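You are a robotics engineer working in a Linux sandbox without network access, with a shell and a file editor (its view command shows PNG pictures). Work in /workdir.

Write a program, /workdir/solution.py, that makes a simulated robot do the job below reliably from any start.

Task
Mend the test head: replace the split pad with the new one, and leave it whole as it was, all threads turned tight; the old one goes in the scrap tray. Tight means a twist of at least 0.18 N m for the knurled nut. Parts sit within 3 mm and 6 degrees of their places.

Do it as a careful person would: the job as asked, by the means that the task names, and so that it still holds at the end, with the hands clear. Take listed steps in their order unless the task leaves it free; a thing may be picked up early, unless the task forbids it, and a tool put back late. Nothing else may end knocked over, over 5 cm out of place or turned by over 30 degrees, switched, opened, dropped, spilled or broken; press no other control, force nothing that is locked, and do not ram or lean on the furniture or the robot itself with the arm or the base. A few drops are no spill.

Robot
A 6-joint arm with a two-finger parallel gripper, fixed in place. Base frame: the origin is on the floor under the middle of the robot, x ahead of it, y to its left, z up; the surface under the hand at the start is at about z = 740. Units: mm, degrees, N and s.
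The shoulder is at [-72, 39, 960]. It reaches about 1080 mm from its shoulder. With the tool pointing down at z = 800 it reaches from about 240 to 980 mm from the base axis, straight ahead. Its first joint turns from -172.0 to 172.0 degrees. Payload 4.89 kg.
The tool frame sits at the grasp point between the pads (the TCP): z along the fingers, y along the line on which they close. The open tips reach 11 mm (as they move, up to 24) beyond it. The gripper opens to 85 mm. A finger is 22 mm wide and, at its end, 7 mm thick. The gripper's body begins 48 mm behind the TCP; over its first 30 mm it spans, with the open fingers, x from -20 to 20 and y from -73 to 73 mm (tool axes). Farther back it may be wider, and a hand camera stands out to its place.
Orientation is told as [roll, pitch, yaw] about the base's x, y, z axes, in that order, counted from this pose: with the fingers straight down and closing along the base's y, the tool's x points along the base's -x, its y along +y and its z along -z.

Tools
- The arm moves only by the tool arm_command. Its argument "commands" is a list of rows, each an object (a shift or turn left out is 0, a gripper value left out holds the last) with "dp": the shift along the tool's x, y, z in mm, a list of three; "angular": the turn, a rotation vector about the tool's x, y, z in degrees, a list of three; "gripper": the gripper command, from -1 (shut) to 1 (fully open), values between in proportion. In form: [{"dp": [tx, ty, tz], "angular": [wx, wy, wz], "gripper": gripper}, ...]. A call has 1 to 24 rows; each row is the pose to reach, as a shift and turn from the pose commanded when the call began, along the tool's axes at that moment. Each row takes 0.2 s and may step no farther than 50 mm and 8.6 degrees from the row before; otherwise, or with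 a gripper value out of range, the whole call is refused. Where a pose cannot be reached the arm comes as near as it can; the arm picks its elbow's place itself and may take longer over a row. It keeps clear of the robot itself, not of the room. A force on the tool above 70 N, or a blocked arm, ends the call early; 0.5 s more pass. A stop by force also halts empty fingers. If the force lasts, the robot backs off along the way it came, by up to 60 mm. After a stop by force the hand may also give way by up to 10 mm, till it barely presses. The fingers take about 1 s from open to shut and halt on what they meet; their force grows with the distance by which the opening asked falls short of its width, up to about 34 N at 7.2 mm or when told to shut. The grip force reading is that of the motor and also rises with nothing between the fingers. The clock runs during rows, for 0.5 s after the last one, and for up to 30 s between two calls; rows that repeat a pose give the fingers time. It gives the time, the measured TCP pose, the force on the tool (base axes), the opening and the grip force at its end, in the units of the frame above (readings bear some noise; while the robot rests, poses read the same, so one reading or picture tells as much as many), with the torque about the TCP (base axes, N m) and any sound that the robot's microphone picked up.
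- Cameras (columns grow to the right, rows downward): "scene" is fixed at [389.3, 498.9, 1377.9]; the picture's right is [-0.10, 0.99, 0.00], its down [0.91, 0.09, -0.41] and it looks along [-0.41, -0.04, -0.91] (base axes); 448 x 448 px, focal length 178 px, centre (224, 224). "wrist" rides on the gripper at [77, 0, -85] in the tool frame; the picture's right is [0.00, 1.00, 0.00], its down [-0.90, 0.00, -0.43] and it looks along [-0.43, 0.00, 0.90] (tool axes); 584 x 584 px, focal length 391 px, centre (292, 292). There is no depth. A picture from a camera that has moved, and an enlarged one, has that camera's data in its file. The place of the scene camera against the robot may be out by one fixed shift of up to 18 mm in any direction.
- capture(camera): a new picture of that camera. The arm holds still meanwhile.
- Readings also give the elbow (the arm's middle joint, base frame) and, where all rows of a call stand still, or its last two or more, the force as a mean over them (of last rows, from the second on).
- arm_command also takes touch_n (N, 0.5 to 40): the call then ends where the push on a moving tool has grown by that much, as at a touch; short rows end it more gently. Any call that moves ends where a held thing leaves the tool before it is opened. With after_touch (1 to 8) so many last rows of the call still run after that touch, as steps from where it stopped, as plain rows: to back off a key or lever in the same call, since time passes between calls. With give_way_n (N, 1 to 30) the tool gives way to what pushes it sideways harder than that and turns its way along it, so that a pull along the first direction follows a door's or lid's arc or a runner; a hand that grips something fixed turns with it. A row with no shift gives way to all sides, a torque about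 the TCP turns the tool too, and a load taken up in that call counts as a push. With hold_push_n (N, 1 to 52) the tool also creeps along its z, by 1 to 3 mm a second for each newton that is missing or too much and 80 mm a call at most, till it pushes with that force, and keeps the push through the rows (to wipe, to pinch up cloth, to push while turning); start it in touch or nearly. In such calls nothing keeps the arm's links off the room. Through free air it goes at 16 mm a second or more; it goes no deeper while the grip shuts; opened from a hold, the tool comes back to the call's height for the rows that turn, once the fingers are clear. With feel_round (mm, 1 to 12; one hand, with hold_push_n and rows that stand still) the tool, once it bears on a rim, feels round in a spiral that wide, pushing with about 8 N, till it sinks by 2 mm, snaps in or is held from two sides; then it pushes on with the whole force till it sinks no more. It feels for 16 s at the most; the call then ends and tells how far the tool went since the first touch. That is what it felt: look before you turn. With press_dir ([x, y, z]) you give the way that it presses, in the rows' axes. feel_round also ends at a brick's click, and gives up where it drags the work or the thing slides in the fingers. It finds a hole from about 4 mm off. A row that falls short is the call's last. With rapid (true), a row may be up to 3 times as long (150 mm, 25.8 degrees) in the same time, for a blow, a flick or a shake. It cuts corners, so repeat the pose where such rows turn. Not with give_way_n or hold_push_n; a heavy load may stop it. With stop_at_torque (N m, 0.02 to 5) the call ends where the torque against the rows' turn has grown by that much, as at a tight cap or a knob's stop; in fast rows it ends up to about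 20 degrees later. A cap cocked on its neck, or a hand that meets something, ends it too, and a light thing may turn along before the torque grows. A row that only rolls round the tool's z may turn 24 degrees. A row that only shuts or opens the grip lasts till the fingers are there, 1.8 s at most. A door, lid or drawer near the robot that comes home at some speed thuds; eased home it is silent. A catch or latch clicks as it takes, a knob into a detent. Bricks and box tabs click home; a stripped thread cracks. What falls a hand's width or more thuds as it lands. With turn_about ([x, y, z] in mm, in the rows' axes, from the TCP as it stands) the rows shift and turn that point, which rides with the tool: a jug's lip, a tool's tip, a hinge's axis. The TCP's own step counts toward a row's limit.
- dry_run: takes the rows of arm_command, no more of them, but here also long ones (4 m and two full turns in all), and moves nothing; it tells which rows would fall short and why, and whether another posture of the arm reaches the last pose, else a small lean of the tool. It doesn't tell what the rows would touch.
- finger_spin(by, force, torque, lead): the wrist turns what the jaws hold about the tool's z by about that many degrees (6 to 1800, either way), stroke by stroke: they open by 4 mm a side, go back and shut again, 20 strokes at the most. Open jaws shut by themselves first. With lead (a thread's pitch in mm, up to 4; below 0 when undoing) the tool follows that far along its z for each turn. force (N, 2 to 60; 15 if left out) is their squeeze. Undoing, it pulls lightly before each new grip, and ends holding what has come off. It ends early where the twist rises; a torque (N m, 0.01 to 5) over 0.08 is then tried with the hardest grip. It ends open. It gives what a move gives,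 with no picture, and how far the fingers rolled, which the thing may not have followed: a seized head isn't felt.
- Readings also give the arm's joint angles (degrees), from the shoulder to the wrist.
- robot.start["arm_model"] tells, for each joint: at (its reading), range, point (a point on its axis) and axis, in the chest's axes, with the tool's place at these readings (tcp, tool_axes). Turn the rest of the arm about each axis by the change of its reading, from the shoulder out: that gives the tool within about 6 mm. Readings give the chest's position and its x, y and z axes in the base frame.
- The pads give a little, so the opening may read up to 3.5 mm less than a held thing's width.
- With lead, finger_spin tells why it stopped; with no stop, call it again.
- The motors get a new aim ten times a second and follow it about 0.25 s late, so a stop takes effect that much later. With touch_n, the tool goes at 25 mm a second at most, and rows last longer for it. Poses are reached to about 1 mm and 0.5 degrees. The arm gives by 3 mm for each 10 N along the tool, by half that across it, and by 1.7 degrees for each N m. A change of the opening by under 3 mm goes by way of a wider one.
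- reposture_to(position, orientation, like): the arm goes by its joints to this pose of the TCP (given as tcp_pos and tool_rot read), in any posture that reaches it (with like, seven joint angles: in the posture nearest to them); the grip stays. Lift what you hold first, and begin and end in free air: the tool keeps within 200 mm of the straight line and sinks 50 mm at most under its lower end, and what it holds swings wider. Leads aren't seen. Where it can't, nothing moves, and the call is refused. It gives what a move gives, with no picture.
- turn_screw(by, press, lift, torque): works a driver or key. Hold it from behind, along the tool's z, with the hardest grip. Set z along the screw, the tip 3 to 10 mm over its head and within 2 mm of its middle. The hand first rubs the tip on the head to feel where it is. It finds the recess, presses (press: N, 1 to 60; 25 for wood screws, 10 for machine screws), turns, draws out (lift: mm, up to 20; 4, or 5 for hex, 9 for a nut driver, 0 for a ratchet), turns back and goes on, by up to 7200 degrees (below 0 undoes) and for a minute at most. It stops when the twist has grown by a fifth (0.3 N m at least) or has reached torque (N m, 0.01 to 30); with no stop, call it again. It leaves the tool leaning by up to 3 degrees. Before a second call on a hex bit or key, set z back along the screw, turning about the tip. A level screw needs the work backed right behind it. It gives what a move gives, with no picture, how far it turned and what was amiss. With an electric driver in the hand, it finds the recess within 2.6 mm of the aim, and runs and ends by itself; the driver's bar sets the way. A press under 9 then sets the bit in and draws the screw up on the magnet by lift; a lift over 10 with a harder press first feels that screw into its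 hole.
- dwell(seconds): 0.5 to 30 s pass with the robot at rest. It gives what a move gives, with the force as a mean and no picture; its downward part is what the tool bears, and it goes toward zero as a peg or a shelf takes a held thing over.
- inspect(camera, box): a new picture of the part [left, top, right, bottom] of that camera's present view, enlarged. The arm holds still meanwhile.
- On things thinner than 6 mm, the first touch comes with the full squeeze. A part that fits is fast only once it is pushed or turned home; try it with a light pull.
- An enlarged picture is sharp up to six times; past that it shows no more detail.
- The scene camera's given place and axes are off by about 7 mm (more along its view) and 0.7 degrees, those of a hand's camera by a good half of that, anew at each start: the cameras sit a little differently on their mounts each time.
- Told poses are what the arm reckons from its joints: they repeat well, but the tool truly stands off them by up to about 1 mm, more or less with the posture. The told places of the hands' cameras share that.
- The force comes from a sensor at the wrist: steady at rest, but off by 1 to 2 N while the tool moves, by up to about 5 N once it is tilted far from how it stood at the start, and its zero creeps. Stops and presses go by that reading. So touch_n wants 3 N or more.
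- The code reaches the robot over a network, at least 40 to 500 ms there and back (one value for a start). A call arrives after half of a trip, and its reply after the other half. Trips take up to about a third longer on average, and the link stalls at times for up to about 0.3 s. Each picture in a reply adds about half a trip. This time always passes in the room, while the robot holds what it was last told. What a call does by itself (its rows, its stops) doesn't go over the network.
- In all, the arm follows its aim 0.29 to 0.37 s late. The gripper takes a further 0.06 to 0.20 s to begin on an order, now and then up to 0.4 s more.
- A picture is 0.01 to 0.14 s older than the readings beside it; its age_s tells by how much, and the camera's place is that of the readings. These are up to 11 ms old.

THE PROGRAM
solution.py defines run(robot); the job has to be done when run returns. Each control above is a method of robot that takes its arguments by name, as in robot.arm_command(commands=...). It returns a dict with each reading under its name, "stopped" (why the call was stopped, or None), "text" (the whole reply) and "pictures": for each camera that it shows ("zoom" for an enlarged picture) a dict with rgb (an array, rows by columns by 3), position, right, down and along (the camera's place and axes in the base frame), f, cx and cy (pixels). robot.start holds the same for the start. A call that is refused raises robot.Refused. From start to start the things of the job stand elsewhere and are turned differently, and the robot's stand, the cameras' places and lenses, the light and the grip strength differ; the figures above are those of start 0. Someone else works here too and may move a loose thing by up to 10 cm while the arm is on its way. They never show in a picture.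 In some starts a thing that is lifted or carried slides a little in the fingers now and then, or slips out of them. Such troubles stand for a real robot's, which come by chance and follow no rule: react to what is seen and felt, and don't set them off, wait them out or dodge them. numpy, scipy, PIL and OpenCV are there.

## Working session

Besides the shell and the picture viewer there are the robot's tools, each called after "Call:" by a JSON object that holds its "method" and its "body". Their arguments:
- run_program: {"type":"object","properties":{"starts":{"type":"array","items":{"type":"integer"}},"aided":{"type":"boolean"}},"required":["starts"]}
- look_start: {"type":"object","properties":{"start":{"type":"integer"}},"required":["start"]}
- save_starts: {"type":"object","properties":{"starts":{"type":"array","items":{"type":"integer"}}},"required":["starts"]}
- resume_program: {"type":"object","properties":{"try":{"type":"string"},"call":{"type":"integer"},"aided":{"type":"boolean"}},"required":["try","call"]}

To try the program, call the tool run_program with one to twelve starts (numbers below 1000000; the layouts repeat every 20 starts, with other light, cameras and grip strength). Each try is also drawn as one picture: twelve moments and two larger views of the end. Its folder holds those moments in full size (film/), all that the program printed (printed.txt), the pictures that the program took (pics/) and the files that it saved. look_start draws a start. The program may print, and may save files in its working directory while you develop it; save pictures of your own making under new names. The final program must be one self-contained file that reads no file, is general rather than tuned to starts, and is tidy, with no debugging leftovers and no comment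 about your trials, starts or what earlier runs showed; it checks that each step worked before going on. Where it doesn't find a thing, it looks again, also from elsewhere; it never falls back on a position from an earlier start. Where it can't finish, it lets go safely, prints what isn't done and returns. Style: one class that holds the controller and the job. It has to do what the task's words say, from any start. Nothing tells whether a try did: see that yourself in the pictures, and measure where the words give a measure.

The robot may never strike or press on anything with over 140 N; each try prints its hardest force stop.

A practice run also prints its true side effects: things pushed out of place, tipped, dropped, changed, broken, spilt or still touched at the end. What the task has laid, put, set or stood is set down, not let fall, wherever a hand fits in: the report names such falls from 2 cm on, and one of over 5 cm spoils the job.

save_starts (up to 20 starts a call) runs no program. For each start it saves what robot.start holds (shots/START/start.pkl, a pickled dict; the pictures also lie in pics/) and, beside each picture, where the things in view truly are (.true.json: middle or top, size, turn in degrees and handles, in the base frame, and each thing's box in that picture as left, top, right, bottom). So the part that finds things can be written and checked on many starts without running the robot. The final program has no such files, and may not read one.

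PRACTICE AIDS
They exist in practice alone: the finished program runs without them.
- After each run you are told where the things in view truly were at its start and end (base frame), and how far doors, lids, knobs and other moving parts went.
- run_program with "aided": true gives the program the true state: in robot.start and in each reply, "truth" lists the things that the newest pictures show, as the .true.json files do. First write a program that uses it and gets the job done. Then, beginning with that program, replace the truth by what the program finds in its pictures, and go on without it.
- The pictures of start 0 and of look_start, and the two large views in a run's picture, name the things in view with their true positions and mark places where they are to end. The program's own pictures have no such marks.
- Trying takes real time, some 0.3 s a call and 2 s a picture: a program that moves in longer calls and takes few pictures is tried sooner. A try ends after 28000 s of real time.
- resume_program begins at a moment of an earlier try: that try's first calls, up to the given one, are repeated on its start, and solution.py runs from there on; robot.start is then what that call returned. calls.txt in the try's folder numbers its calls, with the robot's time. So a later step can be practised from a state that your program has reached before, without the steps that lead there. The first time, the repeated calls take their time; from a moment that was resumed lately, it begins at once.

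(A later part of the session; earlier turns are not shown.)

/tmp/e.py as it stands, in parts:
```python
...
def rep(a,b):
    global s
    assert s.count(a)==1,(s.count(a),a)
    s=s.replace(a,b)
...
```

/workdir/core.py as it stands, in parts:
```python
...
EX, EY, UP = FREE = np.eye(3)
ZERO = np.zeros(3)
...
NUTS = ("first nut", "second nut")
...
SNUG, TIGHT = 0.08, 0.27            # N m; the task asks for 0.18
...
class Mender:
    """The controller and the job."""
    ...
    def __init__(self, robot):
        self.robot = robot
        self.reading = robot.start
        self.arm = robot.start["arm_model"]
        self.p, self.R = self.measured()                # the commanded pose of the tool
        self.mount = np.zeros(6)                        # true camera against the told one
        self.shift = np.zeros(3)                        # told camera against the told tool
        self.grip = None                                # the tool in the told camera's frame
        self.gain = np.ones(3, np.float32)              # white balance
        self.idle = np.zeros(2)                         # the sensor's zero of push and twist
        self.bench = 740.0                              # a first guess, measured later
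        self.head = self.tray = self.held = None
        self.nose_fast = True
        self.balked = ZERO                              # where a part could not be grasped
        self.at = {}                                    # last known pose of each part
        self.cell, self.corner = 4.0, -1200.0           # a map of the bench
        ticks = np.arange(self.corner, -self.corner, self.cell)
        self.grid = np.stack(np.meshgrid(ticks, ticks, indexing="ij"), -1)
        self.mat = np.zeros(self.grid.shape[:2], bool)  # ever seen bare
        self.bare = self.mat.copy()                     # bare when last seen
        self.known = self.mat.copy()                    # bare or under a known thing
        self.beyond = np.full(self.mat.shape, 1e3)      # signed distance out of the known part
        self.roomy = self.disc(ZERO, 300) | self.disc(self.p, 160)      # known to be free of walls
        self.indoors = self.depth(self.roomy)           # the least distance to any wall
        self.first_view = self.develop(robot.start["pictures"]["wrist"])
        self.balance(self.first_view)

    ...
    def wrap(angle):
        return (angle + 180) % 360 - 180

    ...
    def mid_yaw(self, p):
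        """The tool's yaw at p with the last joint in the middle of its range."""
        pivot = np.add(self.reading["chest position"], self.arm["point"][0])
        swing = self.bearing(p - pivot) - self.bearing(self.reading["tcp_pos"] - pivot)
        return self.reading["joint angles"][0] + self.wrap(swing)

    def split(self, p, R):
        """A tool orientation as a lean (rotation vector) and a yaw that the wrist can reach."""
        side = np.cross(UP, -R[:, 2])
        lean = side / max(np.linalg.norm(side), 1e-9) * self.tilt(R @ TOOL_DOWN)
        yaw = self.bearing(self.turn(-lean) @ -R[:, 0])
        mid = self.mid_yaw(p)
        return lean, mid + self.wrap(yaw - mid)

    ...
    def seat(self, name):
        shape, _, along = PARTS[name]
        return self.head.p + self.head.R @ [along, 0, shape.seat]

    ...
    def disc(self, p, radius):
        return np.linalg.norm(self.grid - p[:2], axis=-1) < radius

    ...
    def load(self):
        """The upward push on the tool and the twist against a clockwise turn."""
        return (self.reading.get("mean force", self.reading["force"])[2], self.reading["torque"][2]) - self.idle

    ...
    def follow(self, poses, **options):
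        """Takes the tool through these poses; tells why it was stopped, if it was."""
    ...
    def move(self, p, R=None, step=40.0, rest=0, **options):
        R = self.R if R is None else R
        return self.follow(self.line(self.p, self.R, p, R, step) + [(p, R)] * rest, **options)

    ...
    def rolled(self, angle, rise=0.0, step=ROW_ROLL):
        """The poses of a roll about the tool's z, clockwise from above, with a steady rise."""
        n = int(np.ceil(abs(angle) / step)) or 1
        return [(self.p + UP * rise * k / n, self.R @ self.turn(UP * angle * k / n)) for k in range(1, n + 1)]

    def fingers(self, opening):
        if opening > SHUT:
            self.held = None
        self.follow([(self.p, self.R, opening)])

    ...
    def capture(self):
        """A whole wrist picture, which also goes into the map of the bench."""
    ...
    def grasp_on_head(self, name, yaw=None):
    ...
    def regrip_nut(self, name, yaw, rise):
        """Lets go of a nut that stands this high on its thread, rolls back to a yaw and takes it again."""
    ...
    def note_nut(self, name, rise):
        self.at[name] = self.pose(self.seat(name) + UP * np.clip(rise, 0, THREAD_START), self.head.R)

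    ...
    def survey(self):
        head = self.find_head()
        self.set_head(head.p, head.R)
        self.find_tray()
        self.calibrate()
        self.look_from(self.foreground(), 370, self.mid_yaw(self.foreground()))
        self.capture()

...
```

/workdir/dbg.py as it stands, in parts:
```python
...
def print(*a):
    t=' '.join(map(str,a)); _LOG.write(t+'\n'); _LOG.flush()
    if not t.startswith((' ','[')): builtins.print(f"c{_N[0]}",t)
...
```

```bash
cd /workdir && cat probe.py; cat dbg.py; cat lg.sh; cat ed1.py; ls runs | tail -20
```

```text
def PRE(m):
    def yaw(name):
        tr=m.robot.capture(camera='wrist')['truth']; s=m.seat(name)
        return [(int(t['yaw']),int(t['centre'][2])-840) for t in tr if 'nut' in t['name'] and np.linalg.norm(np.array(t['centre'])[:2]-s[:2])<10]
    print([t for t in m.robot.capture(camera='wrist')['truth'] if 'nut' in t['name']][:1])
    for name,plan in PLAN:
        m.note_nut(name,0); m.grasp_on_head(name,m.mid_yaw(m.seat(name)))
        for step,n,every in plan:
            if step=='spin':
                m.held=None; m.reading=m.robot.finger_spin(by=n,force=60,torque=every,lead=1.0); m.p,m.R=m.measured(); print(m.reading['text'][:60],m.reading['stopped'],[l for l in m.reading['text'].split(chr(10)) if len(l)>90],m.reading.get('heard'),yaw(name)); continue
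            out=[str(yaw(name))]
            for k in range(n):
                poses=m.rolled(step,step=abs(step)/1.9); m.follow(poses+poses[-1:]); out.append(f"{m.load()[1]:.2f}"+(str(m.reading.get('heard') or '')))
                if k%every==every-1: out.append(str(yaw(name)))
            print(name,step,*out)
        m.fingers(40); m.move(m.p+UP*30,step=15)
    m.work=lambda:None


# ---- development hooks (not part of the final program)
import functools, time as _t
np.set_printoptions(suppress=True, precision=2, linewidth=200)
def _f(x):
    if isinstance(x, SimpleNamespace) and hasattr(x,'p') and not hasattr(x,'rgb'):
        return f"<{x.p} yaw{Mender.bearing(x.R[:,1])-90:.1f} tilt{Mender.tilt(x.R):.1f} s{getattr(x,'support',-1):.2f}/{getattr(x,'clarity',-1):.2f}>"
    if isinstance(x,tuple) and len(x)==2: return _f(x[0])+' '+str(bool(x[1]))
    if isinstance(x,(str,bool,int)) or x is None: return str(x)
    if isinstance(x,float): return f"{x:.2f}"
    if isinstance(x,np.ndarray) and x.size<=6: return str(x)
    return '.'
def _wrap(name, after=None, before=False):
    fn=getattr(Mender,name)
    def w(self,*a,**k):
        if before: print(f"[{self.reading['time_s']:.0f} c{_N[0]}] == {name}",*map(_f,a))
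        r=fn(self,*a,**k)
        if not before: print(f"  [{self.reading['time_s']:.0f} c{_N[0]}] {name}",*map(_f,a),'->',_f(r),after(self,r,*a) if after else '')
        return r
    setattr(Mender,name,w)
_N=[0]; _K=[0]
for _n in ('remove','install','tighten','recover','survey'): _wrap(_n,before=True)
_wrap('find_head'); _wrap('see_on_head',lambda s,r,n:(r.p-s.seat(n)) if r else ''); _wrap('see_lying'); _wrap('confirm'); _wrap('slide'); _wrap('carry_clear'); _wrap('pick_up'); _wrap('set_down')
_wrap('adjust',lambda s,r,*a:f"{s.mount} {s.shift} {_f(s.head)}")
_wrap('find_tray',lambda s,r:_f(s.tray)+str(np.array(s.tray.size)))
_wrap('see_held',lambda s,r:f"{s.held.p} lean {s.held_lean():.1f} s{_S[0]:.2f}")
_S=[0]
_match=Mender.match
def _m(self,view,model,*a):
    r=_match(self,view,model,*a); _S[0]=r.support
    if not hasattr(view,'k'): _K[0]+=1; view.k=_K[0]; view.best=-1
    if r.support>view.best:
        view.best=r.support
        im=np.clip(view.rgb,0,255).astype(np.uint8)[...,::-1].copy()
        pts=self.outline(view,model,r)[0]
        for u in (self.project(view,pts) if len(pts) else []): cv2.circle(im,(int(round(u[0])),int(round(u[1]))),2,(255,0,255),-1)
        cv2.putText(im,f"c{_N[0]} s{r.support:.2f}",(5,35),0,1.2,(0,255,255),3)
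        cv2.imwrite(f"fit_{_N[0]:03d}.jpg",im)
    return r
Mender.match=_m
class _Spy:
    def __init__(s,r): s.r=r; s.start=r.start; s.Refused=r.Refused
    def __getattr__(s,n):
        def call(**k):
            _N[0]+=1; o=getattr(s.r,n)(**k)
            if n=='arm_command':
                opt={a:round(b,2) for a,b in k.items() if a!='commands'}
                snd=[l for l in o['text'].split('\n') if 'sound' in l or 'heard' in l]
                if o['stopped'] or snd or 'stop_at_torque' in k:
                    print(f"      c{_N[0]} {opt} {o['tcp_pos']} {o['tool_rot']} F{o['force']} Tz{o['torque'][2]} op{o['opening']}",(o['stopped'] or '')[8:50],*snd)
            return o
        return call
import pickle
_rec=Mender.recover
def _r(self):
    if 'truth' in self.reading: print('   TRUTH',' | '.join(f"{t['name'][:8]} {t.get('centre')} y{t['yaw']} t{t.get('tilt')}" for t in self.reading['truth'] if t['name'][:4] in ('knur','pad ','cent','spli','new ')))
    return _rec(self)
Mender.recover=_r
import builtins
_LOG=open('log.txt','w'); _OUT=[]
def print(*a):
    t=' '.join(map(str,a)); _LOG.write(t+'\n'); _LOG.flush()
    if not t.startswith((' ','[')): builtins.print(f"c{_N[0]}",t)
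_persist=Mender.persist; _STEP=[0]; _SKIP=[0]
def _p(self,step):
    _STEP[0]+=1
    if _STEP[0]<=_SKIP[0]: return
    d={k:v for k,v in self.__dict__.items() if k not in ('robot','grid')}
    if _STEP[0]>1: pickle.dump((_STEP[0]-1,_N[0],d),open(f'state_{_N[0]}.pkl','wb'))
    return _persist(self,step)
Mender.persist=_p
def run(robot):
    if 'RESUME' in globals():
        m=Mender.__new__(Mender); _SKIP[0],_N[0],d=pickle.load(open(RESUME,'rb'))
        m.__dict__.update(d); m.robot=_Spy(robot); m.reading=robot.start
        t=np.arange(m.corner,-m.corner,m.cell); m.grid=np.stack(np.meshgrid(t,t,indexing='ij'),-1)
        if 'PRE' in globals(): PRE(m)
        m.work()
    else: Mender(_Spy(robot)).work()
#!/bin/bash
# lg.sh run from-pattern nlines
sed -n "/$2/,\$p" runs/$1/log.txt | grep -v "TRUTH\|stop_at_torque\|== recover" | sed -E 's/ s-1.00\/-1.00//g; s/\[[0-9]+ c/[c/; s/ +/ /g; s/ yaw-?[0-9.]+//g; s/in row [0-9]+: the force on the tool changed by//; s/([0-9])\.[0-9]+( |\])/\1\2/g' | head -$3 | cut -c1-170
import re
s=open('core.py').read()
def rep(a,b):
    global s
    assert s.count(a)==1,(s.count(a),a)
    s=s.replace(a,b)
def method(name,new):
    global s
    m=re.search(r'    def '+name+r'\(.*?(?=\n    (?:def |@staticmethod|# -----)|\n\ndef )',s,re.S)
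    s=s[:m.start()]+(new.strip('\n')+'\n' if new else '')+s[m.end()+(0 if new else 1):]
026_start16
027_start17
028_start13
029_start112
029_start113
029_start114
029_start115
029_start116
029_start117
029_start118
029_start119
029_start224
029_start231
029_start242
029_start250
030_start224
031_start224
032_start115
033_start224
034_start224
```

```bash
cd /workdir && for r in 030_start224 031_start224 032_start115 033_start224 034_start224; do echo "== $r"; cat runs/$r/printed.txt | cut -c1-900; done; ls runs/029_start224/state_*; grep -n "== " runs/029_start224/log.txt | tail -12
```

```text
== 030_start224
c340 second nut undo [-108.0] -0.11 -0.14 -0.10 -0.10 [-100.0] -0.16 -0.09 -0.07 -0.07 [-88.0] -0.12 -0.07 -0.12 -0.09 [-77.0] -0.09 -0.05 -0.09 -0.11 [-65.0]
c376 second nut redo 0.13 0.10 0.13 0.09 [-76.0] 0.13 0.13 0.20 0.12 [-88.0] 0.14 0.15 0.15 0.15 [-100.0] 0.26 0.19 0.37 0.49 [-108.0] 0.27 0.36 0.33 0.23 [-108.0] 0.16 0.12 0.10 0.13 [-108.0] 0.32 0.47 0.39 0.35 [-108.0] [-108.0]
c402 first nut undo [147.0] -0.04 -0.09 -0.05 -0.20 [148.0] -0.16 -0.21 -0.23 -0.17 [158.0] -0.17 -0.19 -0.19 -0.16 [170.0] -0.18 -0.10 -0.17 -0.11 [-179.0]
c438 first nut redo 0.21 0.16 0.20 0.12 [172.0] 0.11 0.17 0.18 0.11 [161.0] 0.24 0.25 0.28 0.18 [150.0] 0.13 0.26 0.28 0.15 [139.0] 0.32 0.20 0.37 0.30 [128.0] 0.44 0.41 0.33 0.30 [123.0] 0.29 0.18 0.16 0.07 [122.0] [122.0]
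== 031_start224
c61 first nut -1 [0.0] -0.06 -0.04 -0.07 -0.04 -0.04 [5.0] -0.06 -0.05 -0.04 -0.06 -0.04 [10.0] -0.05 -0.06 -0.03 -0.07 -0.07 [15.0] -0.05 -0.05 -0.04 -0.04 -0.05 [20.0]
c74 first nut -6 [20.0] -0.05 -0.05 -0.06 -0.05 -0.05 [50.0] -0.04 -0.05 -0.06 -0.02 -0.03 [80.0]
c87 first nut 6 [80.0] 0.03 0.06 0.06 [62.0] 0.04 0.03 0.05 [44.0] 0.06 0.05 0.03 [26.0]
c128 first nut 1.5 [26.0] 0.08 0.05 0.07 0.07 [20.0] 0.07 0.04 0.04 0.05 [14.0] 0.06 0.05 0.05 0.05 [8.0] 0.03 0.09 0.08 0.06 [2.0] 0.05 0.06 0.05 0.08 [-4.0] 0.07 0.06 0.07 0.06 [-10.0] 0.03 0.03 0.08 0.06 [-16.0] 0.08 0.07 0.05 0.09 [-22.0]
c159 first nut -1 [-22.0] -0.06 -0.10 -0.07 -0.05 -0.05 [-17.0] -0.07 -0.02 -0.05 -0.07 -0.05 [-12.0] -0.06 -0.06 -0.04 -0.06 -0.03 [-7.0] -0.05 -0.05 -0.05 -0.03 -0.03 [-3.0] -0.06 -0.06 -0.05 -0.06 -0.06 [2.0]
c185 second nut 1.5 [0.0] 0.05 0.06 0.05 0.07 [-3.0] 0.08 0.04 0.06 0.06 [-8.0] 0.04 0.04 0.05 0.04 [-14.0] 0.05 0.07 0.08 0.10 [-19.0]
c222 second nut -1 [-19.0] -0.08 -0.05 -0.04 -0.05 -0.04 [-15.0] -0.04 -0.07 -0.03 -0.02 -0.04 [-9.0] -0.04 -0.06 -0.05 -0.04 -0.06 [-5.0] -0.05 -0.05 -0.06 -0.06 -0.07 [1.0] -0.03 -0.02 -0.06 -0.07 -0.06 [6.0] -0.06 -0.04 -0.07 -0.04 -0.08 [11.0]
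== 032_start115
c328 grip 40.4
c369 first nut 3 [151.0] 0.22 0.19 0.00 0.17 [150.0] 0.31 0.19 0.31 0.26 [142.0] 0.41 0.33 0.34 0.38 [132.0] 0.49 0.47 0.51 0.51 [123.0] 0.44 0.43 0.36 0.26 [121.0] 0.28 0.19 0.18 0.15 [121.0] 0.32 0.45 0.56 0.42 [119.0] 0.35 0.33 0.27 0.20 [118.0]
c400 first nut -0.5 [118.0] -0.02 -0.19 -0.27 -0.24 [119.0] -0.22 -0.28 -0.17 -0.33 [120.0] -0.18 -0.26 -0.26 -0.21 [121.0] -0.29 -0.20 -0.19 -0.29 [122.0] -0.16 -0.15 -0.28 -0.16 [123.0] -0.16 -0.30 -0.17 -0.17 [125.0]
c416 first nut 3 [125.0] 0.34 0.22 0.19 0.15 [124.0] 0.17 0.33 0.46 0.54 [122.0] 0.45 0.43 0.31 0.26 [121.0]
c421 grip 41.1
c447 second nut -0.5 [-152.0] -0.13 -0.15 -0.18 -0.15 [-150.0] -0.22 -0.19 -0.11 -0.10 [-148.0] -0.10 -0.15 -0.18 -0.05 [-146.0] -0.19 -0.21 -0.16 -0.07 [-144.0] -0.15 -0.15 -0.07 -0.22 [-142.0]
c478 second nut 3 [-142.0] 0.14 0.20 0.19 0.23 [-148.0] 0.13 0.42 0.56 0.50 [-152.0] 0.46 0.38 0.27 0.25 [-152.0] 0.18 0.11 0.16 0.40 [-152.0] 0.58 0.51 0.41 0.39 [-152.0] 0.30 0.24 0.17 0.12 [-152.0]
c480 time_s: 1030.1
tcp_pos: [331.3, 535.3, 864.0]
tool_rot: [0.1 None [] None [-152.0]
== 033_start224
c36 grip 38.3
c67 first nut 6 [0.0] 0.07 0.06 0.09 0.08 [-23.0] 0.10 0.12 0.06 0.09 [-47.0] 0.10 0.12 0.09 0.12 [-71.0] 0.14 0.17 0.16 0.15 [-94.0] 0.04 0.13 0.16 0.17 [-105.0] 0.19 0.18 0.31 0.34 [-126.0]
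c72 grip 39.3
c98 first nut 6 [-127.0] 0.21 0.10 0.00 0.29 [-127.0] 0.39 0.40 0.29 0.23 [-136.0] 0.09 0.13 0.40 0.28 [-137.0] 0.23 0.13 0.11 0.35 [-138.0] 0.31 0.21 0.12 0.02 [-138.0]
c103 grip 38.6
c134 second nut 6 [0.0] 0.07 0.09 0.18 0.11 [-18.0] 0.15 0.13 0.16 0.23 [-41.0] 0.23 0.21 0.29 0.23 [-64.0] 0.24 0.32 0.31 0.33 [-87.0] 0.34 0.41 0.41 0.45 [-109.0] 0.43 0.40 0.35 0.18 [-119.0]
c139 grip 38.5
c165 second nut 6 [-119.0] 0.22 0.42 0.34 0.19 [-120.0] 0.10 0.18 0.24 0.32 [-121.0] 0.27 0.12 0.11 0.34 [-122.0] 0.37 0.26 0.17 0.02 [-123.0] 0.37 0.42 0.25 0.18 [-124.0]
c176 second nut -2 [-124.0] -0.32 -0.20 -0.20 -0.19 [-122.0] -0.19 -0.15 -0.07 -0.07 [-122.0]
c181 grip 38.7
c192 first nut -2 [-138.0] -0.42 -0.41 -0.21 -0.33 [-133.0] -0.33 -0.32 -0.24 -0.27 [-132.0]
== 034_start224
c336 first nut -15 [(146, 7)] -0.03 -0.20 [(165, 8)] -0.16 -0.07 [(-165, 8)] -0.07 -0.11 [(-135, 8)] -0.08 -0.09 [(-105, 8)] -0.11 -0.05 [(-76, 8)]
c357 second nut 6 [(-108, 8)] 0.28 0.21 0.05 0.19 [(-108, 8)] 0.49 0.34 0.19 0.09 [(-108, 8)] 0.19 0.53 0.33 0.21 [(-108, 8)]
c373 first nut -20 [(-76, 8)] -0.05 -0.06 [(-35, 8)] -0.04 -0.03 [(4, 8)] -0.04 -0.02 [(45, 8)] -0.02
c394 second nut 6 [(-108, 8)] 0.29 0.23 0.07 0.19 [(-108, 8)] 0.50 0.31 0.23 0.08 [(-108, 8)] 0.18 0.50 0.34 0.19 [(-108, 8)]
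c410 second nut -20 [(-108, 8)] -0.01 -0.03 [(-68, 8)] 0.00 -0.01 [(-29, 8)] 0.00 -0.03 [(11, 8)] -0.02
c426 second nut -20 [(31, 8)] -0.00 -0.02 [(71, 8)] -0.03 -0.03 [(111, 8)] -0.01 -0.01 [(151, 8)] -0.01
c442 second nut -20 [(172, 8)] -0.03 -0.02 [(-148, 8)] 0.00 -0.02 [(-108, 9)] -0.02 -0.01 [(-68, 9)] -0.03
c456 second nut 20 [(-48, 9)] 0.03 0.04 0.04 0.03 0.04 0.02 0.02 [(171, 8)]
c470 second nut 20 [(171, 8)] 0.02 0.01 0.02 0.03 0.05 0.01 0.03 [(31, 8)]
c492 second nut 10 [(31, 8)] 0.02 0.03 0.03 0.03 0.05 0.01 0.04 [(-37, 8)] 0.02 0.05 0.04 0.05 0.06 0.00 0.07 [(-106, 8)]
c518 second nut 6 [(-106, 8)] 0.05 0.06 0.07 0.09 [(-130, 8)] 0.11 0.12 0.18 0.20 [(-154, 7)] 0.24 0.33 0.18 0.25 [(-170, 7)] 0.16 0.07 0.35 0.43 [(-174, 7)]
runs/029_start224/state_104.pkl
runs/029_start224/state_120.pkl
runs/029_start224/state_138.pkl
runs/029_start224/state_157.pkl
runs/029_start224/state_175.pkl
runs/029_start224/state_210.pkl
runs/029_start224/state_243.pkl
runs/029_start224/state_27.pkl
runs/029_start224/state_288.pkl
runs/029_start224/state_307.pkl
runs/029_start224/state_316.pkl
runs/029_start224/state_32.pkl
runs/029_start224/state_59.pkl
runs/029_start224/state_86.pkl
runs/029_start224/state_95.pkl
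35:[272 c95] == remove nose 0
39:[292 c104] == remove split pad 0
45:[319 c120] == install new pad 0
52:[351 c138] == install nose 0
59:[379 c157] == install holder 0
66:[410 c175] == install first nut 0
82:[514 c210] == install second nut 0
97:[611 c243] == tighten second nut
99:[681 c288] == tighten first nut
101:[711 c307] == tighten second nut
103:[728 c316] == remove split pad 1
107:[732 c321] == recover
```

```bash
cd /workdir && sed -n '/== install first nut/,$p' runs/029_start224/log.txt | cut -c1-190 | head -70
```

```text
[410 c175] == install first nut 0
  [413 c178] see_lying first nut <[216.12 520.23 740.4 ] yaw0.6 tilt0.0 s-1.00/-1.00> -> <[215.14 520.11 740.4 ] yaw0.6 tilt0.0 s0.67/0.51> True 
  [426 c183] pick_up first nut -> None 
  [426 c184] see_held -> None [ 0.06  0.   26.38] lean -0.1 s0.92
  [429 c186] see_held -> None [-0.1   0.02 26.51] lean 0.1 s0.92
      c189 {'touch_n': 5} [275.1, 635.2, 871.8] [0.2, -0.1, -168.1] F[-0.3, -1.1, 0.3] Tz0.01 op26.9 in row 5: the force on the tool changed by
      c190 {'stop_at_torque': 0.16} [274.9, 635.2, 871.5] [0.0, -0.1, 0.1] F[-0.5, -0.5, 0.3] Tz0.05 op26.9 
      c192 {'stop_at_torque': 0.08} [275.3, 634.9, 871.7] [-0.2, -0.2, -75.2] F[-0.8, -3.9, 3.3] Tz0.02 op28.0 
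      c194 {'stop_at_torque': 0.08} [275.0, 635.2, 870.7] [0.2, 0.0, -75.0] F[-0.3, -0.7, 3.0] Tz0.05 op28.0 
      c196 {'stop_at_torque': 0.08} [275.0, 635.4, 869.7] [0.2, 0.0, -75.2] F[-0.8, -0.9, 2.6] Tz0.02 op28.0 
      c198 {'stop_at_torque': 0.08} [275.1, 635.5, 868.9] [0.1, 0.0, -75.0] F[-0.4, -0.3, 0.0] Tz0.04 op28.0 
      c200 {'stop_at_torque': 0.08} [275.0, 635.4, 868.2] [0.2, 0.0, -75.2] F[-0.3, -0.8, 2.8] Tz0.02 op28.0 
      c202 {'stop_at_torque': 0.08} [275.1, 635.5, 867.4] [0.0, -0.1, -75.2] F[-0.3, -0.6, 0.2] Tz0.02 op28.0 
      c204 {'stop_at_torque': 0.08} [275.1, 635.5, 866.9] [0.1, 0.1, -75.1] F[-0.4, -0.8, 2.5] Tz0.03 op28.0 
      c206 {'stop_at_torque': 0.08} [274.8, 635.0, 865.9] [-0.1, 0.2, 38.6] F[-0.1, -0.9, -0.1] Tz-0.11 op28.0 in row 8: the torque grew by the amount as
  [514 c210] see_on_head first nut -> <[275.09 635.31 839.17] yaw-0.0 tilt0.0 s0.73/0.47> [-0.08  0.09 -0.23]
[514 c210] == install second nut 0
  [516 c213] see_lying second nut <[172.37 605.23 740.4 ] yaw39.1 tilt0.0 s-1.00/-1.00> -> <[171.54 604.52 740.4 ] yaw39.1 tilt0.0 s0.71/0.50> True 
  [528 c218] pick_up second nut -> None 
  [528 c219] see_held -> None [-0.15  0.07 26.54] lean -0.2 s0.91
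  [532 c221] see_held -> None [-0.03  0.04 26.34] lean -0.1 s0.91
      c224 {'touch_n': 5} [381.2, 635.0, 871.8] [0.0, -0.1, -174.6] F[-0.1, -0.5, 0.2] Tz-0.01 op27.5 in row 5: the force on the tool changed by
      c225 {'stop_at_torque': 0.16} [381.0, 635.1, 871.1] [0.0, -0.3, -6.4] F[-0.3, -0.6, -0.1] Tz0.02 op27.5 
      c227 {'stop_at_torque': 0.08} [380.9, 635.7, 871.0] [0.0, 0.1, -82.7] F[-0.7, -0.7, 1.6] Tz0.02 op28.0 
      c229 {'stop_at_torque': 0.08} [381.0, 635.5, 870.4] [-0.1, 0.1, -82.4] F[-0.4, -0.6, 2.1] Tz0.03 op28.0 
      c231 {'stop_at_torque': 0.08} [381.0, 635.4, 869.6] [0.0, 0.0, -82.4] F[-0.4, -0.8, -0.4] Tz0.02 op27.5 
      c233 {'stop_at_torque': 0.08} [381.0, 635.3, 868.8] [0.0, 0.1, -82.5] F[-1.0, -0.8, 2.0] Tz0.0 op27.5 
      c235 {'stop_at_torque': 0.08} [381.1, 635.6, 868.2] [0.0, 0.0, -82.5] F[-0.4, -0.8, 2.4] Tz0.05 op27.5 
      c237 {'stop_at_torque': 0.08} [380.9, 635.7, 867.2] [0.0, 0.1, -82.6] F[-2.8, -1.2, 2.4] Tz0.04 op27.5 
      c239 {'stop_at_torque': 0.08} [380.9, 634.9, 866.1] [0.2, -0.3, -41.6] F[-0.1, -0.6, 0.0] Tz-0.06 op27.5 in row 11: the torque grew by the amount a
  [611 c243] see_on_head second nut -> <[381.14 635.19 839.94] yaw-0.0 tilt0.0 s0.79/0.54> [-0.02 -0.02  0.54]
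[611 c243] == tighten second nut
The second nut is tight at 0.51 N m.
[681 c288] == tighten first nut
The first nut is tight at 0.28 N m.
[711 c307] == tighten second nut
The second nut is tight at 0.27 N m.
[728 c316] == remove split pad 1
  [730 c318] find_tray -> . <[522.11 570.71 740.4 ] yaw71.0 tilt0.0 s-1.00/-1.00>[120.58 100.41]
  [732 c321] see_lying split pad <[523.85 569.91 740.4 ] yaw4.4 tilt0.0 s-1.00/-1.00> -> <[522.52 570.31 744.4 ] yaw4.4 tilt0.0 s0.82/0.75> True 
The test head is mended and the split pad is in the scrap tray.
[732 c321] == recover
```

```bash
cd /workdir && cat ed1.py - > /tmp/e.py <<'EOF'
rep("""        self.known = self.mat.copy()                    # bare or under a known thing
""","""        self.known = self.disc(ZERO, 300)               # bare or under a known thing
""")
open('core.py','w').write(s)
EOF
python3 /tmp/e.py
ls shots | head -30 | tr '\n' ' '
python3 - <<'EOF'
import pickle
d={}
for s in range(12):
    st=pickle.load(open(f'/workdir/shots/{s}/start.pkl','rb')); d[s]=[round(float(x)) for x in st['tcp_pos']]
print(d)
open('/workdir/ids.py','w').write(f"\nIDS={d}\n")
EOF
cat > even.py <<'EOF'

VARIANTS=[(b,s) for s in (0.08,0.15) for b in (90,125,160,200,240,270)]
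def work(m):
    k=min(IDS,key=lambda s:np.linalg.norm(np.array(IDS[s])-m.p)); BACK,SN=VARIANTS[k]
    print('variant',BACK,SN)
    m.survey()
    ang={n:0 for n in NUTS}
    def yaw(name,by=0):
        tr=m.robot.capture(camera='wrist')['truth']; s=m.seat(name)
        y=[t['yaw'] for t in tr if 'nut' in t['name'] and np.linalg.norm(np.array(t['centre'])[:2]-s[:2])<10][0]
        y0.setdefault(name,y); want=ang[name]+by
        ang[name]=want+m.wrap(y0[name]-y-want); return int(ang[name])
    y0={}
    def leave(): m.fingers(40); m.move(m.p+UP*30,step=15)
    for name in NUTS:
        start=m.mid_yaw(m.seat(name))-135; m.note_nut(name,0); m.grasp_on_head(name,start); yaw(name)
        for j in range(3):
            if j: m.regrip_nut(name,start,0.75*j)
            m.follow(m.rolled(-270,0.75))
        ang[name]=-810; leave()
    for name in NUTS:
        start=m.mid_yaw(m.seat(name))+135; m.note_nut(name,2.25); m.grasp_on_head(name,start)
        for j in range(6):
            if j: m.regrip_nut(name,start,2.25-0.75*j)
            st=m.follow(m.rolled(270,-1.05),stop_at_torque=SN)
            ang[name]+=start-m.split(m.p,m.R)[1]
            if st: break
        out=[name,'snug',yaw(name)]
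        if name==NUTS[0]:
            m.regrip_nut(name,start-270,0); m.follow(m.rolled(-BACK,BACK/360)); out+=['back',yaw(name,-BACK)]
        print(*out); leave()
    for name in (*NUTS,NUTS[0]):
        start=m.mid_yaw(m.seat(name))+135; m.note_nut(name,0); m.grasp_on_head(name,start)
        twists=[]; tot=0
        for _ in range(120):
            if m.split(m.p,m.R)[1]<start-255: m.regrip_nut(name,start,0)
            angle=np.interp(max(twists,default=TIGHT),(0.04,0.09,0.2),(20,11,4)); tot+=angle
            poses=m.rolled(angle,step=angle/1.9); m.follow(poses+poses[-1:]); twists.append(m.load()[1])
            if sum(t>TIGHT for t in twists)==8: break
        print(name[:3],'by',int(tot),'to',yaw(name,tot-30),' '.join(f"{100*t:.0f}" for t in twists[-22:])); leave()
    for name in NUTS:
        m.note_nut(name,0); m.grasp_on_head(name); tw=[]
        for _ in range(8):
            poses=m.rolled(-1.5,step=0.8); m.follow(poses+poses[-1:]); tw.append(-m.load()[1])
        print(name[:3],'undo',' '.join(f"{100*t:.0f}" for t in tw),yaw(name)); leave()
Mender.work=work
EOF
cat core.py dbg.py ids.py even.py > solution.py
```

```text
0 1 10 11 12 13 14 15 16 17 18 19 2 3 4 5 6 7 8 9 {0: [80, 534, 1049], 1: [395, 355, 1093], 2: [115, 505, 1045], 3: [-67, 512, 1145], 4: [430, 184, 1044], 5: [273, 479, 1064], 6: [170, 405, 1105], 7: [150, 450, 1100], 8: [197, 477, 1076], 9: [350, 306, 1096], 10: [123, 527, 1058], 11: [445, 258, 1080]}
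```

Call:
{"method": "run_program", "body": {"starts": [0,1,2,3,4,5,6,7,8,9,10,11], "aided": true}}

```text
start 0: the program ran to its end; ended at 386 s after 200 calls; force stops 0; side effects: none; picture: runs/035_start0/film.png
truly, at the start (base frame, mm): backing ring middle [228.0, 685.0, 816.0], turned 0.0 degrees; new pad middle [355.0, 533.0, 752.0], turned -57.0 degrees; pad holder middle [228.0, 685.0, 834.0], turned 0.0 degrees; centring nose middle [228.0, 685.0, 855.0], turned 0.0 degrees; knurled nut middle [175.0, 685.0, 848.0], turned 0.0 degrees; knurled nut middle [281.0, 685.0, 848.0], turned 0.0 degrees; split pad middle [228.0, 685.0, 832.0], turned 0.0 degrees; scrap top [461.0, 643.0, 744.0], turned -172.0 degrees
truly, at the end (base frame, mm): new pad middle [355.0, 533.0, 752.0], turned -57.0 degrees; pad holder middle [228.0, 684.0, 834.0], turned 0.0 degrees; centring nose middle [228.0, 685.0, 855.0], turned 0.0 degrees; knurled nut middle [175.0, 685.0, 847.0], turned -136.0 degrees; knurled nut middle [281.0, 685.0, 848.0], turned -110.0 degrees; split pad middle [228.0, 684.0, 832.0], turned 0.0 degrees; scrap top [461.0, 643.0, 744.0], turned -172.0 degrees; leaflet middle [270.0, 890.0, 873.0], turned 13.0 degrees; scrap tray middle [461.0, 643.0, 753.0], turned -172.0 degrees
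c0 variant 90 0.08
c63 first nut snug 72 back -17
c74 second nut snug -49
c108 fir by 189 to 134 12 10 12 14 13 17 19 26 34 34 27 19 18 13 13 25 36 44 45 40 35 30
c147 sec by 180 to 113 16 17 23 20 26 23 18 26 25 24 24 15 31 24 35 26 31 35 36 40 40 42
c170 fir by 68 to 138 31 26 19 11 10 23 34 38 36 29 25 20 16 20 42 42 37
c184 fir undo 10 9 6 19 14 14 18 25 137
c198 sec undo 32 28 25 27 22 23 20 18 110

start 1: the program ran to its end; ended at 319 s after 180 calls; force stops 0; side effects: none; picture: runs/035_start1/film.png
truly, at the start (base frame, mm): new pad middle [389.0, 584.0, 752.0], turned -18.0 degrees; pad holder middle [328.0, 685.0, 834.0], turned 0.0 degrees; centring nose middle [328.0, 685.0, 855.0], turned 0.0 degrees; knurled nut middle [275.0, 685.0, 848.0], turned 0.0 degrees; knurled nut middle [381.0, 685.0, 848.0], turned 0.0 degrees; scrap top [585.0, 657.0, 744.0], turned 103.0 degrees
truly, at the end (base frame, mm): new pad middle [389.0, 584.0, 752.0], turned -18.0 degrees; pad holder middle [328.0, 684.0, 834.0], turned 0.0 degrees; centring nose middle [328.0, 685.0, 855.0], turned 0.0 degrees; knurled nut middle [275.0, 685.0, 847.0], turned -142.0 degrees; knurled nut middle [381.0, 685.0, 848.0], turned -85.0 degrees; split pad middle [328.0, 684.0, 832.0], turned 0.0 degrees; leaflet middle [245.0, 919.0, 873.0], turned 5.0 degrees
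c0 variant 125 0.08
c63 first nut snug 78 back -46
c74 second nut snug 1
c106 fir by 205 to 139 6 7 13 12 9 10 11 16 12 20 17 25 29 35 32 24 15 31 37 40 42 48
c133 sec by 96 to 95 9 12 21 15 13 18 21 16 19 18 24 30 26 30 32 35 39 25 39 37 36
c150 fir by 44 to 145 38 36 14 20 17 34 52 52 50 31 36
c164 fir undo 28 30 24 7 22 20 22 14 143
c178 sec undo 26 29 26 29 26 23 24 28 84

start 2: the program ran to its end; ended at 395 s after 204 calls; force stops 0; side effects: none; picture: runs/035_start2/film.png
truly, at the start (base frame, mm): new pad middle [624.0, 470.0, 752.0], turned 176.0 degrees; pad holder middle [378.0, 635.0, 834.0], turned 0.0 degrees; centring nose middle [378.0, 635.0, 855.0], turned 0.0 degrees; knurled nut middle [325.0, 635.0, 848.0], turned 0.0 degrees; knurled nut middle [431.0, 635.0, 848.0], turned 0.0 degrees; split pad middle [378.0, 635.0, 832.0], turned 0.0 degrees; scrap top [547.0, 674.0, 744.0], turned -44.0 degrees
truly, at the end (base frame, mm): new pad middle [624.0, 470.0, 752.0], turned 176.0 degrees; pad holder middle [378.0, 634.0, 834.0], turned 0.0 degrees; centring nose middle [378.0, 635.0, 855.0], turned 0.0 degrees; knurled nut middle [325.0, 635.0, 847.0], turned -139.0 degrees; knurled nut middle [431.0, 635.0, 848.0], turned -99.0 degrees; split pad middle [378.0, 634.0, 832.0], turned 0.0 degrees; scrap top [547.0, 674.0, 744.0], turned -44.0 degrees; scrap tray middle [547.0, 674.0, 753.0], turned -44.0 degrees; leaflet middle [294.0, 930.0, 873.0], turned 8.0 degrees
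c0 variant 160 0.08
c61 first nut snug 79 back -81
c72 second nut snug -1
c114 fir by 277 to 140 11 12 19 24 29 30 37 36 44 48 39 26 26 18 8 8 25 19 13 5 14 36
c147 sec by 132 to 109 17 20 16 18 12 13 6 17 18 27 17 27 37 31 35 34 19 26 22 19 36 42
c174 fir by 84 to 144 26 13 6 18 29 38 39 25 23 13 12 17 34 40 30 29 22 14 1 15 33
c188 fir undo 13 17 32 28 43 40 38 48 140
c202 sec undo 31 31 32 33 29 30 29 32 99

start 3: the program ran to its end; ended at 360 s after 197 calls; force stops 0; side effects: none; picture: runs/035_start3/film.png
truly, at the start (base frame, mm): new pad middle [465.0, 478.0, 752.0], turned -133.0 degrees; pad holder middle [278.0, 535.0, 834.0], turned 0.0 degrees; centring nose middle [278.0, 535.0, 855.0], turned 0.0 degrees; knurled nut middle [225.0, 535.0, 848.0], turned 0.0 degrees; knurled nut middle [331.0, 535.0, 848.0], turned 0.0 degrees; split pad middle [278.0, 535.0, 832.0], turned 0.0 degrees; scrap top [498.0, 595.0, 744.0], turned 0.0 degrees
truly, at the end (base frame, mm): new pad middle [465.0, 478.0, 752.0], turned -133.0 degrees; pad holder middle [278.0, 534.0, 834.0], turned 0.0 degrees; centring nose middle [278.0, 535.0, 855.0], turned 0.0 degrees; knurled nut middle [225.0, 535.0, 848.0], turned -105.0 degrees; knurled nut middle [331.0, 535.0, 847.0], turned -115.0 degrees; split pad middle [278.0, 535.0, 832.0], turned 0.0 degrees; scrap top [498.0, 595.0, 744.0], turned 0.0 degrees; scrap tray middle [498.0, 595.0, 753.0], turned 0.0 degrees; leaflet middle [339.0, 874.0, 873.0], turned -3.0 degrees
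c0 variant 200 0.08
c63 first nut snug 78 back -123
c76 second nut snug 39
c122 fir by 281 to 113 16 18 17 15 22 17 12 20 21 19 50 47 43 35 25 18 43 37 28 20 9 28
c147 sec by 81 to 118 13 19 19 22 23 24 25 26 24 30 23 24 32 30 34 40 36 39 36
c167 fir by 56 to 113 42 37 23 24 19 35 56 47 43 31 27 19 24 50
c181 fir undo 22 23 25 25 20 22 29 23 105
c195 sec undo 26 15 22 9 20 22 20 17 115

start 4: the program ran to its end; ended at 359 s after 196 calls; force stops 0; side effects: none; picture: runs/035_start4/film.png
truly, at the start (base frame, mm): new pad middle [302.0, 495.0, 752.0], turned 90.0 degrees; pad holder middle [328.0, 635.0, 834.0], turned 0.0 degrees; centring nose middle [328.0, 635.0, 855.0], turned 0.0 degrees; knurled nut middle [275.0, 635.0, 848.0], turned 0.0 degrees; knurled nut middle [381.0, 635.0, 848.0], turned 0.0 degrees; split pad middle [328.0, 635.0, 832.0], turned 0.0 degrees; scrap top [522.0, 570.0, 744.0], turned 71.0 degrees
truly, at the end (base frame, mm): new pad middle [302.0, 495.0, 752.0], turned 90.0 degrees; pad holder middle [328.0, 636.0, 834.0], turned 0.0 degrees; centring nose middle [328.0, 635.0, 855.0], turned 0.0 degrees; knurled nut middle [275.0, 635.0, 848.0], turned -63.0 degrees; knurled nut middle [381.0, 635.0, 847.0], turned -141.0 degrees; split pad middle [328.0, 635.0, 832.0], turned 0.0 degrees; scrap tray middle [522.0, 570.0, 753.0], turned 71.0 degrees; leaflet middle [440.0, 882.0, 873.0], turned -16.0 degrees
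c0 variant 240 0.08
c63 first nut snug 76 back -164
c76 second nut snug 87
c121 fir by 280 to 67 18 18 16 18 19 18 19 17 20 18 9 17 14 41 57 42 13 30 50 43 37 30
c147 sec by 80 to 143 22 25 27 25 24 23 16 11 13 23 26 16 29 37 36 33 40 42 51 41
c166 fir by 52 to 67 20 32 49 41 38 27 19 12 26 47 48 38 34
c180 fir undo 19 14 17 14 13 3 13 13 63
c194 sec undo 20 18 16 10 17 20 11 13 141

start 5: the program ran to its end; ended at 388 s after 208 calls; force stops 0; side effects: none; picture: runs/035_start5/film.png
truly, at the start (base frame, mm): backing ring middle [328.0, 635.0, 816.0], turned 0.0 degrees; new pad middle [470.0, 524.0, 752.0], turned -93.0 degrees; pad holder middle [328.0, 635.0, 834.0], turned 0.0 degrees; centring nose middle [328.0, 635.0, 855.0], turned 0.0 degrees; knurled nut middle [275.0, 635.0, 848.0], turned 0.0 degrees; knurled nut middle [381.0, 635.0, 848.0], turned 0.0 degrees; split pad middle [328.0, 635.0, 832.0], turned 0.0 degrees; scrap top [479.0, 669.0, 744.0], turned 82.0 degrees; scrap tray middle [479.0, 669.0, 753.0], turned 82.0 degrees
truly, at the end (base frame, mm): new pad middle [470.0, 524.0, 752.0], turned -93.0 degrees; pad holder middle [328.0, 636.0, 834.0], turned 0.0 degrees; centring nose middle [328.0, 635.0, 855.0], turned 0.0 degrees; knurled nut middle [275.0, 635.0, 848.0], turned -55.0 degrees; knurled nut middle [381.0, 635.0, 847.0], turned -137.0 degrees; split pad middle [328.0, 635.0, 832.0], turned 0.0 degrees; scrap top [479.0, 669.0, 744.0], turned 82.0 degrees; scrap tray middle [479.0, 669.0, 753.0], turned 82.0 degrees; leaflet middle [460.0, 1000.0, 873.0], turned 2.0 degrees
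c0 variant 270 0.08
c61 first nut snug 75 back -195
c74 second nut snug 83
c124 fir by 328 to 65 14 16 19 17 12 6 42 33 30 24 20 13 14 30 43 34 28 23 16 9 26 37
c155 sec by 103 to 140 19 20 20 22 20 21 24 32 26 26 38 31 40 34 42 37 26 22 14 9 15 31
c178 fir by 68 to 65 22 36 40 28 25 21 13 12 29 46 36 32 22 17 10 20 44
c192 fir undo 15 17 16 17 18 20 11 14 55
c206 sec undo 7 11 15 18 28 31 35 35 137

start 6: the program ran to its end; ended at 326 s after 180 calls; force stops 0; side effects: none; picture: runs/035_start6/film.png
truly, at the start (base frame, mm): backing ring middle [278.0, 735.0, 816.0], turned 0.0 degrees; new pad middle [461.0, 695.0, 752.0], turned 50.0 degrees; pad holder middle [278.0, 735.0, 834.0], turned 0.0 degrees; scrap top [498.0, 795.0, 744.0], turned 0.0 degrees
truly, at the end (base frame, mm): new pad middle [461.0, 695.0, 752.0], turned 50.0 degrees; pad holder middle [278.0, 735.0, 834.0], turned -1.0 degrees; centring nose middle [278.0, 735.0, 855.0], turned 0.0 degrees; knurled nut middle [225.0, 735.0, 847.0], turned -138.0 degrees; knurled nut middle [331.0, 735.0, 848.0], turned -99.0 degrees; split pad middle [278.0, 735.0, 832.0], turned 0.0 degrees; scrap top [498.0, 795.0, 744.0], turned 0.0 degrees; scrap tray middle [498.0, 795.0, 753.0], turned 0.0 degrees; leaflet middle [169.0, 931.0, 873.0], turned 17.0 degrees
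c0 variant 90 0.15
c63 first nut snug 89 back -1
c76 second nut snug 71
c111 fir by 151 to 138 15 16 19 18 24 20 19 21 23 27 26 22 27 25 27 30 33 35 23 23 43 36
c128 sec by 53 to 110 8 25 31 27 32 33 38 34 35 37 36
c150 fir by 64 to 141 37 29 23 9 8 16 28 44 35 30 16 15 10 16 33 46
c164 fir undo 2 11 12 4 19 30 32 35 138
c178 sec undo 30 35 28 28 34 28 27 22 99

start 7: the program ran to its end; ended at 362 s after 183 calls; force stops 0; side effects: none; picture: runs/035_start7/film.png
truly, at the start (base frame, mm): backing ring middle [328.0, 735.0, 816.0], turned 0.0 degrees; new pad middle [362.0, 539.0, 752.0], turned -152.0 degrees; pad holder middle [328.0, 735.0, 834.0], turned 0.0 degrees; centring nose middle [328.0, 735.0, 855.0], turned 0.0 degrees; knurled nut middle [275.0, 735.0, 848.0], turned 0.0 degrees; knurled nut middle [381.0, 735.0, 848.0], turned 0.0 degrees; split pad middle [328.0, 735.0, 832.0], turned 0.0 degrees; scrap top [548.0, 795.0, 744.0], turned 0.0 degrees
truly, at the end (base frame, mm): new pad middle [362.0, 539.0, 752.0], turned -152.0 degrees; pad holder middle [328.0, 735.0, 834.0], turned 0.0 degrees; centring nose middle [328.0, 735.0, 855.0], turned 0.0 degrees; knurled nut middle [275.0, 735.0, 847.0], turned -128.0 degrees; knurled nut middle [381.0, 735.0, 847.0], turned -117.0 degrees; split pad middle [328.0, 735.0, 832.0], turned 0.0 degrees; scrap top [548.0, 795.0, 744.0], turned 0.0 degrees; scrap tray middle [548.0, 795.0, 753.0], turned 0.0 degrees; leaflet middle [251.0, 947.0, 873.0], turned -5.0 degrees
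c0 variant 125 0.15
c63 first nut snug 92 back -34
c76 second nut snug 96
c113 fir by 164 to 126 19 19 20 22 24 23 18 26 19 29 22 28 17 29 16 30 25 33 22 27 36 38
c128 sec by 37 to 126 18 36 32 30 42 36 36 37 50
c153 fir by 81 to 133 11 34 29 39 27 19 15 9 16 25 45 34 23 18 13 7 11 35 42
c167 fir undo 10 12 11 6 34 31 40 29 129
c181 sec undo 28 32 31 37 26 28 34 23 117

start 8: the program ran to its end; ended at 368 s after 191 calls; force stops 0; side effects: none; picture: runs/035_start8/film.png
truly, at the start (base frame, mm): backing ring middle [378.0, 685.0, 816.0], turned 0.0 degrees; new pad middle [253.0, 791.0, 752.0], turned -2.0 degrees; pad holder middle [378.0, 685.0, 834.0], turned 0.0 degrees; centring nose middle [378.0, 685.0, 855.0], turned 0.0 degrees; knurled nut middle [325.0, 685.0, 848.0], turned 0.0 degrees; split pad middle [378.0, 685.0, 832.0], turned 0.0 degrees
truly, at the end (base frame, mm): backing ring middle [378.0, 685.0, 816.0], turned 0.0 degrees; new pad middle [253.0, 791.0, 752.0], turned -2.0 degrees; pad holder middle [378.0, 686.0, 834.0], turned 0.0 degrees; centring nose middle [378.0, 685.0, 855.0], turned 0.0 degrees; knurled nut middle [325.0, 685.0, 847.0], turned -112.0 degrees; knurled nut middle [431.0, 685.0, 847.0], turned -130.0 degrees; split pad middle [378.0, 685.0, 832.0], turned 0.0 degrees; scrap tray middle [598.0, 745.0, 753.0], turned 0.0 degrees; leaflet middle [373.0, 993.0, 873.0], turned -2.0 degrees
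c0 variant 160 0.15
c63 first nut snug 94 back -65
c76 second nut snug 107
c118 fir by 193 to 101 16 19 21 23 23 21 23 26 27 31 29 30 20 24 19 11 9 24 27 31 30 30
c134 sec by 42 to 135 16 29 35 45 36 24 41 46 41 36
c161 fir by 89 to 117 11 35 40 32 27 24 20 11 15 21 34 40 35 21 25 25 21 15 7 25 31
c175 fir undo 9 15 24 28 33 36 27 29 112
c189 sec undo 12 19 21 25 33 31 32 36 130

start 9: the program ran to its end; ended at 344 s after 188 calls; force stops 0; side effects: none; picture: runs/035_start9/film.png
truly, at the start (base frame, mm): new pad middle [446.0, 554.0, 752.0], turned -120.0 degrees; pad holder middle [328.0, 685.0, 834.0], turned 0.0 degrees; centring nose middle [328.0, 685.0, 855.0], turned 0.0 degrees; knurled nut middle [275.0, 685.0, 848.0], turned 0.0 degrees; knurled nut middle [381.0, 685.0, 848.0], turned 0.0 degrees; split pad middle [328.0, 685.0, 832.0], turned 0.0 degrees; scrap top [567.0, 607.0, 744.0], turned 167.0 degrees
truly, at the end (base frame, mm): new pad middle [446.0, 554.0, 752.0], turned -120.0 degrees; pad holder middle [328.0, 686.0, 834.0], turned 0.0 degrees; centring nose middle [328.0, 685.0, 855.0], turned 0.0 degrees; knurled nut middle [275.0, 685.0, 848.0], turned -95.0 degrees; knurled nut middle [381.0, 685.0, 847.0], turned -121.0 degrees; split pad middle [328.0, 685.0, 832.0], turned 0.0 degrees; scrap tray middle [567.0, 607.0, 753.0], turned 167.0 degrees; leaflet middle [365.0, 994.0, 873.0], turned -6.0 degrees
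c0 variant 200 0.15
c63 first nut snug 93 back -106
c76 second nut snug 100
c123 fir by 256 to 97 18 12 19 20 19 18 22 21 19 24 26 28 28 47 41 35 28 17 12 17 38 44
c139 sec by 40 to 132 21 18 31 28 32 35 39 36 41 44
c158 fir by 54 to 97 16 39 49 36 37 27 18 15 16 42 41 40 29
c172 fir undo 19 14 13 17 10 10 13 13 95
c186 sec undo 28 27 30 22 28 28 25 25 121

start 10: the program ran to its end; ended at 383 s after 189 calls; force stops 0; side effects: none; picture: runs/035_start10/film.png
truly, at the start (base frame, mm): backing ring middle [178.0, 685.0, 816.0], turned 0.0 degrees; new pad middle [179.0, 771.0, 752.0], turned 24.0 degrees; pad holder middle [178.0, 685.0, 834.0], turned 0.0 degrees; centring nose middle [178.0, 685.0, 855.0], turned 0.0 degrees; knurled nut middle [125.0, 685.0, 848.0], turned 0.0 degrees; knurled nut middle [231.0, 685.0, 848.0], turned 0.0 degrees; split pad middle [178.0, 685.0, 832.0], turned 0.0 degrees; scrap top [410.0, 643.0, 744.0], turned -130.0 degrees; scrap tray middle [410.0, 643.0, 753.0], turned -130.0 degrees
truly, at the end (base frame, mm): new pad middle [179.0, 771.0, 752.0], turned 24.0 degrees; pad holder middle [178.0, 686.0, 834.0], turned 0.0 degrees; centring nose middle [178.0, 685.0, 855.0], turned 0.0 degrees; knurled nut middle [125.0, 685.0, 848.0], turned -75.0 degrees; knurled nut middle [231.0, 685.0, 847.0], turned -128.0 degrees; split pad middle [178.0, 685.0, 832.0], turned 0.0 degrees; scrap top [410.0, 643.0, 744.0], turned -130.0 degrees; scrap tray middle [410.0, 643.0, 753.0], turned -130.0 degrees; leaflet middle [143.0, 935.0, 873.0], turned -5.0 degrees
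c0 variant 240 0.15
c63 first nut snug 81 back -159
c76 second nut snug 94
c124 fir by 290 to 77 18 18 19 17 20 22 20 19 24 40 34 36 31 24 40 39 29 18 14 11 15 34
c142 sec by 53 to 134 12 27 28 25 27 30 33 30 31 36 41 39
c159 fir by 44 to 77 47 38 30 27 19 11 18 39 43 37 29
c173 fir undo 16 12 12 9 8 3 -3 12 75
c187 sec undo 15 17 17 29 28 28 28 28 128

start 11: the program ran to its end; ended at 396 s after 208 calls; force stops 0; side effects: none; picture: runs/035_start11/film.png
truly, at the start (base frame, mm): new pad middle [363.0, 869.0, 752.0], turned 79.0 degrees; pad holder middle [278.0, 685.0, 834.0], turned 0.0 degrees; centring nose middle [278.0, 685.0, 855.0], turned 0.0 degrees; knurled nut middle [225.0, 685.0, 848.0], turned 0.0 degrees; knurled nut middle [331.0, 685.0, 848.0], turned 0.0 degrees; scrap top [455.0, 628.0, 744.0], turned 97.0 degrees
truly, at the end (base frame, mm): new pad middle [363.0, 869.0, 752.0], turned 79.0 degrees; pad holder middle [278.0, 685.0, 834.0], turned 0.0 degrees; centring nose middle [278.0, 685.0, 855.0], turned 0.0 degrees; knurled nut middle [225.0, 685.0, 848.0], turned -67.0 degrees; knurled nut middle [331.0, 685.0, 847.0], turned -121.0 degrees; split pad middle [278.0, 685.0, 832.0], turned 0.0 degrees; scrap top [455.0, 628.0, 744.0], turned 97.0 degrees; scrap tray middle [455.0, 628.0, 753.0], turned 97.0 degrees; leaflet middle [359.0, 1039.0, 873.0], turned 5.0 degrees
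c0 variant 270 0.15
c63 first nut snug 87 back -184
c76 second nut snug 99
c135 fir by 343 to 77 22 16 13 9 13 18 24 45 37 29 22 16 10 18 37 44 32 27 18 13 4 28
c151 sec by 44 to 132 14 21 31 28 31 32 34 37 37 39
c178 fir by 84 to 77 34 22 14 12 10 27 49 37 28 24 13 2 18 39 41 36 27 18 12 11 28
c192 fir undo 22 18 19 22 20 18 18 18 67
c206 sec undo 28 31 28 28 27 30 24 26 121
```

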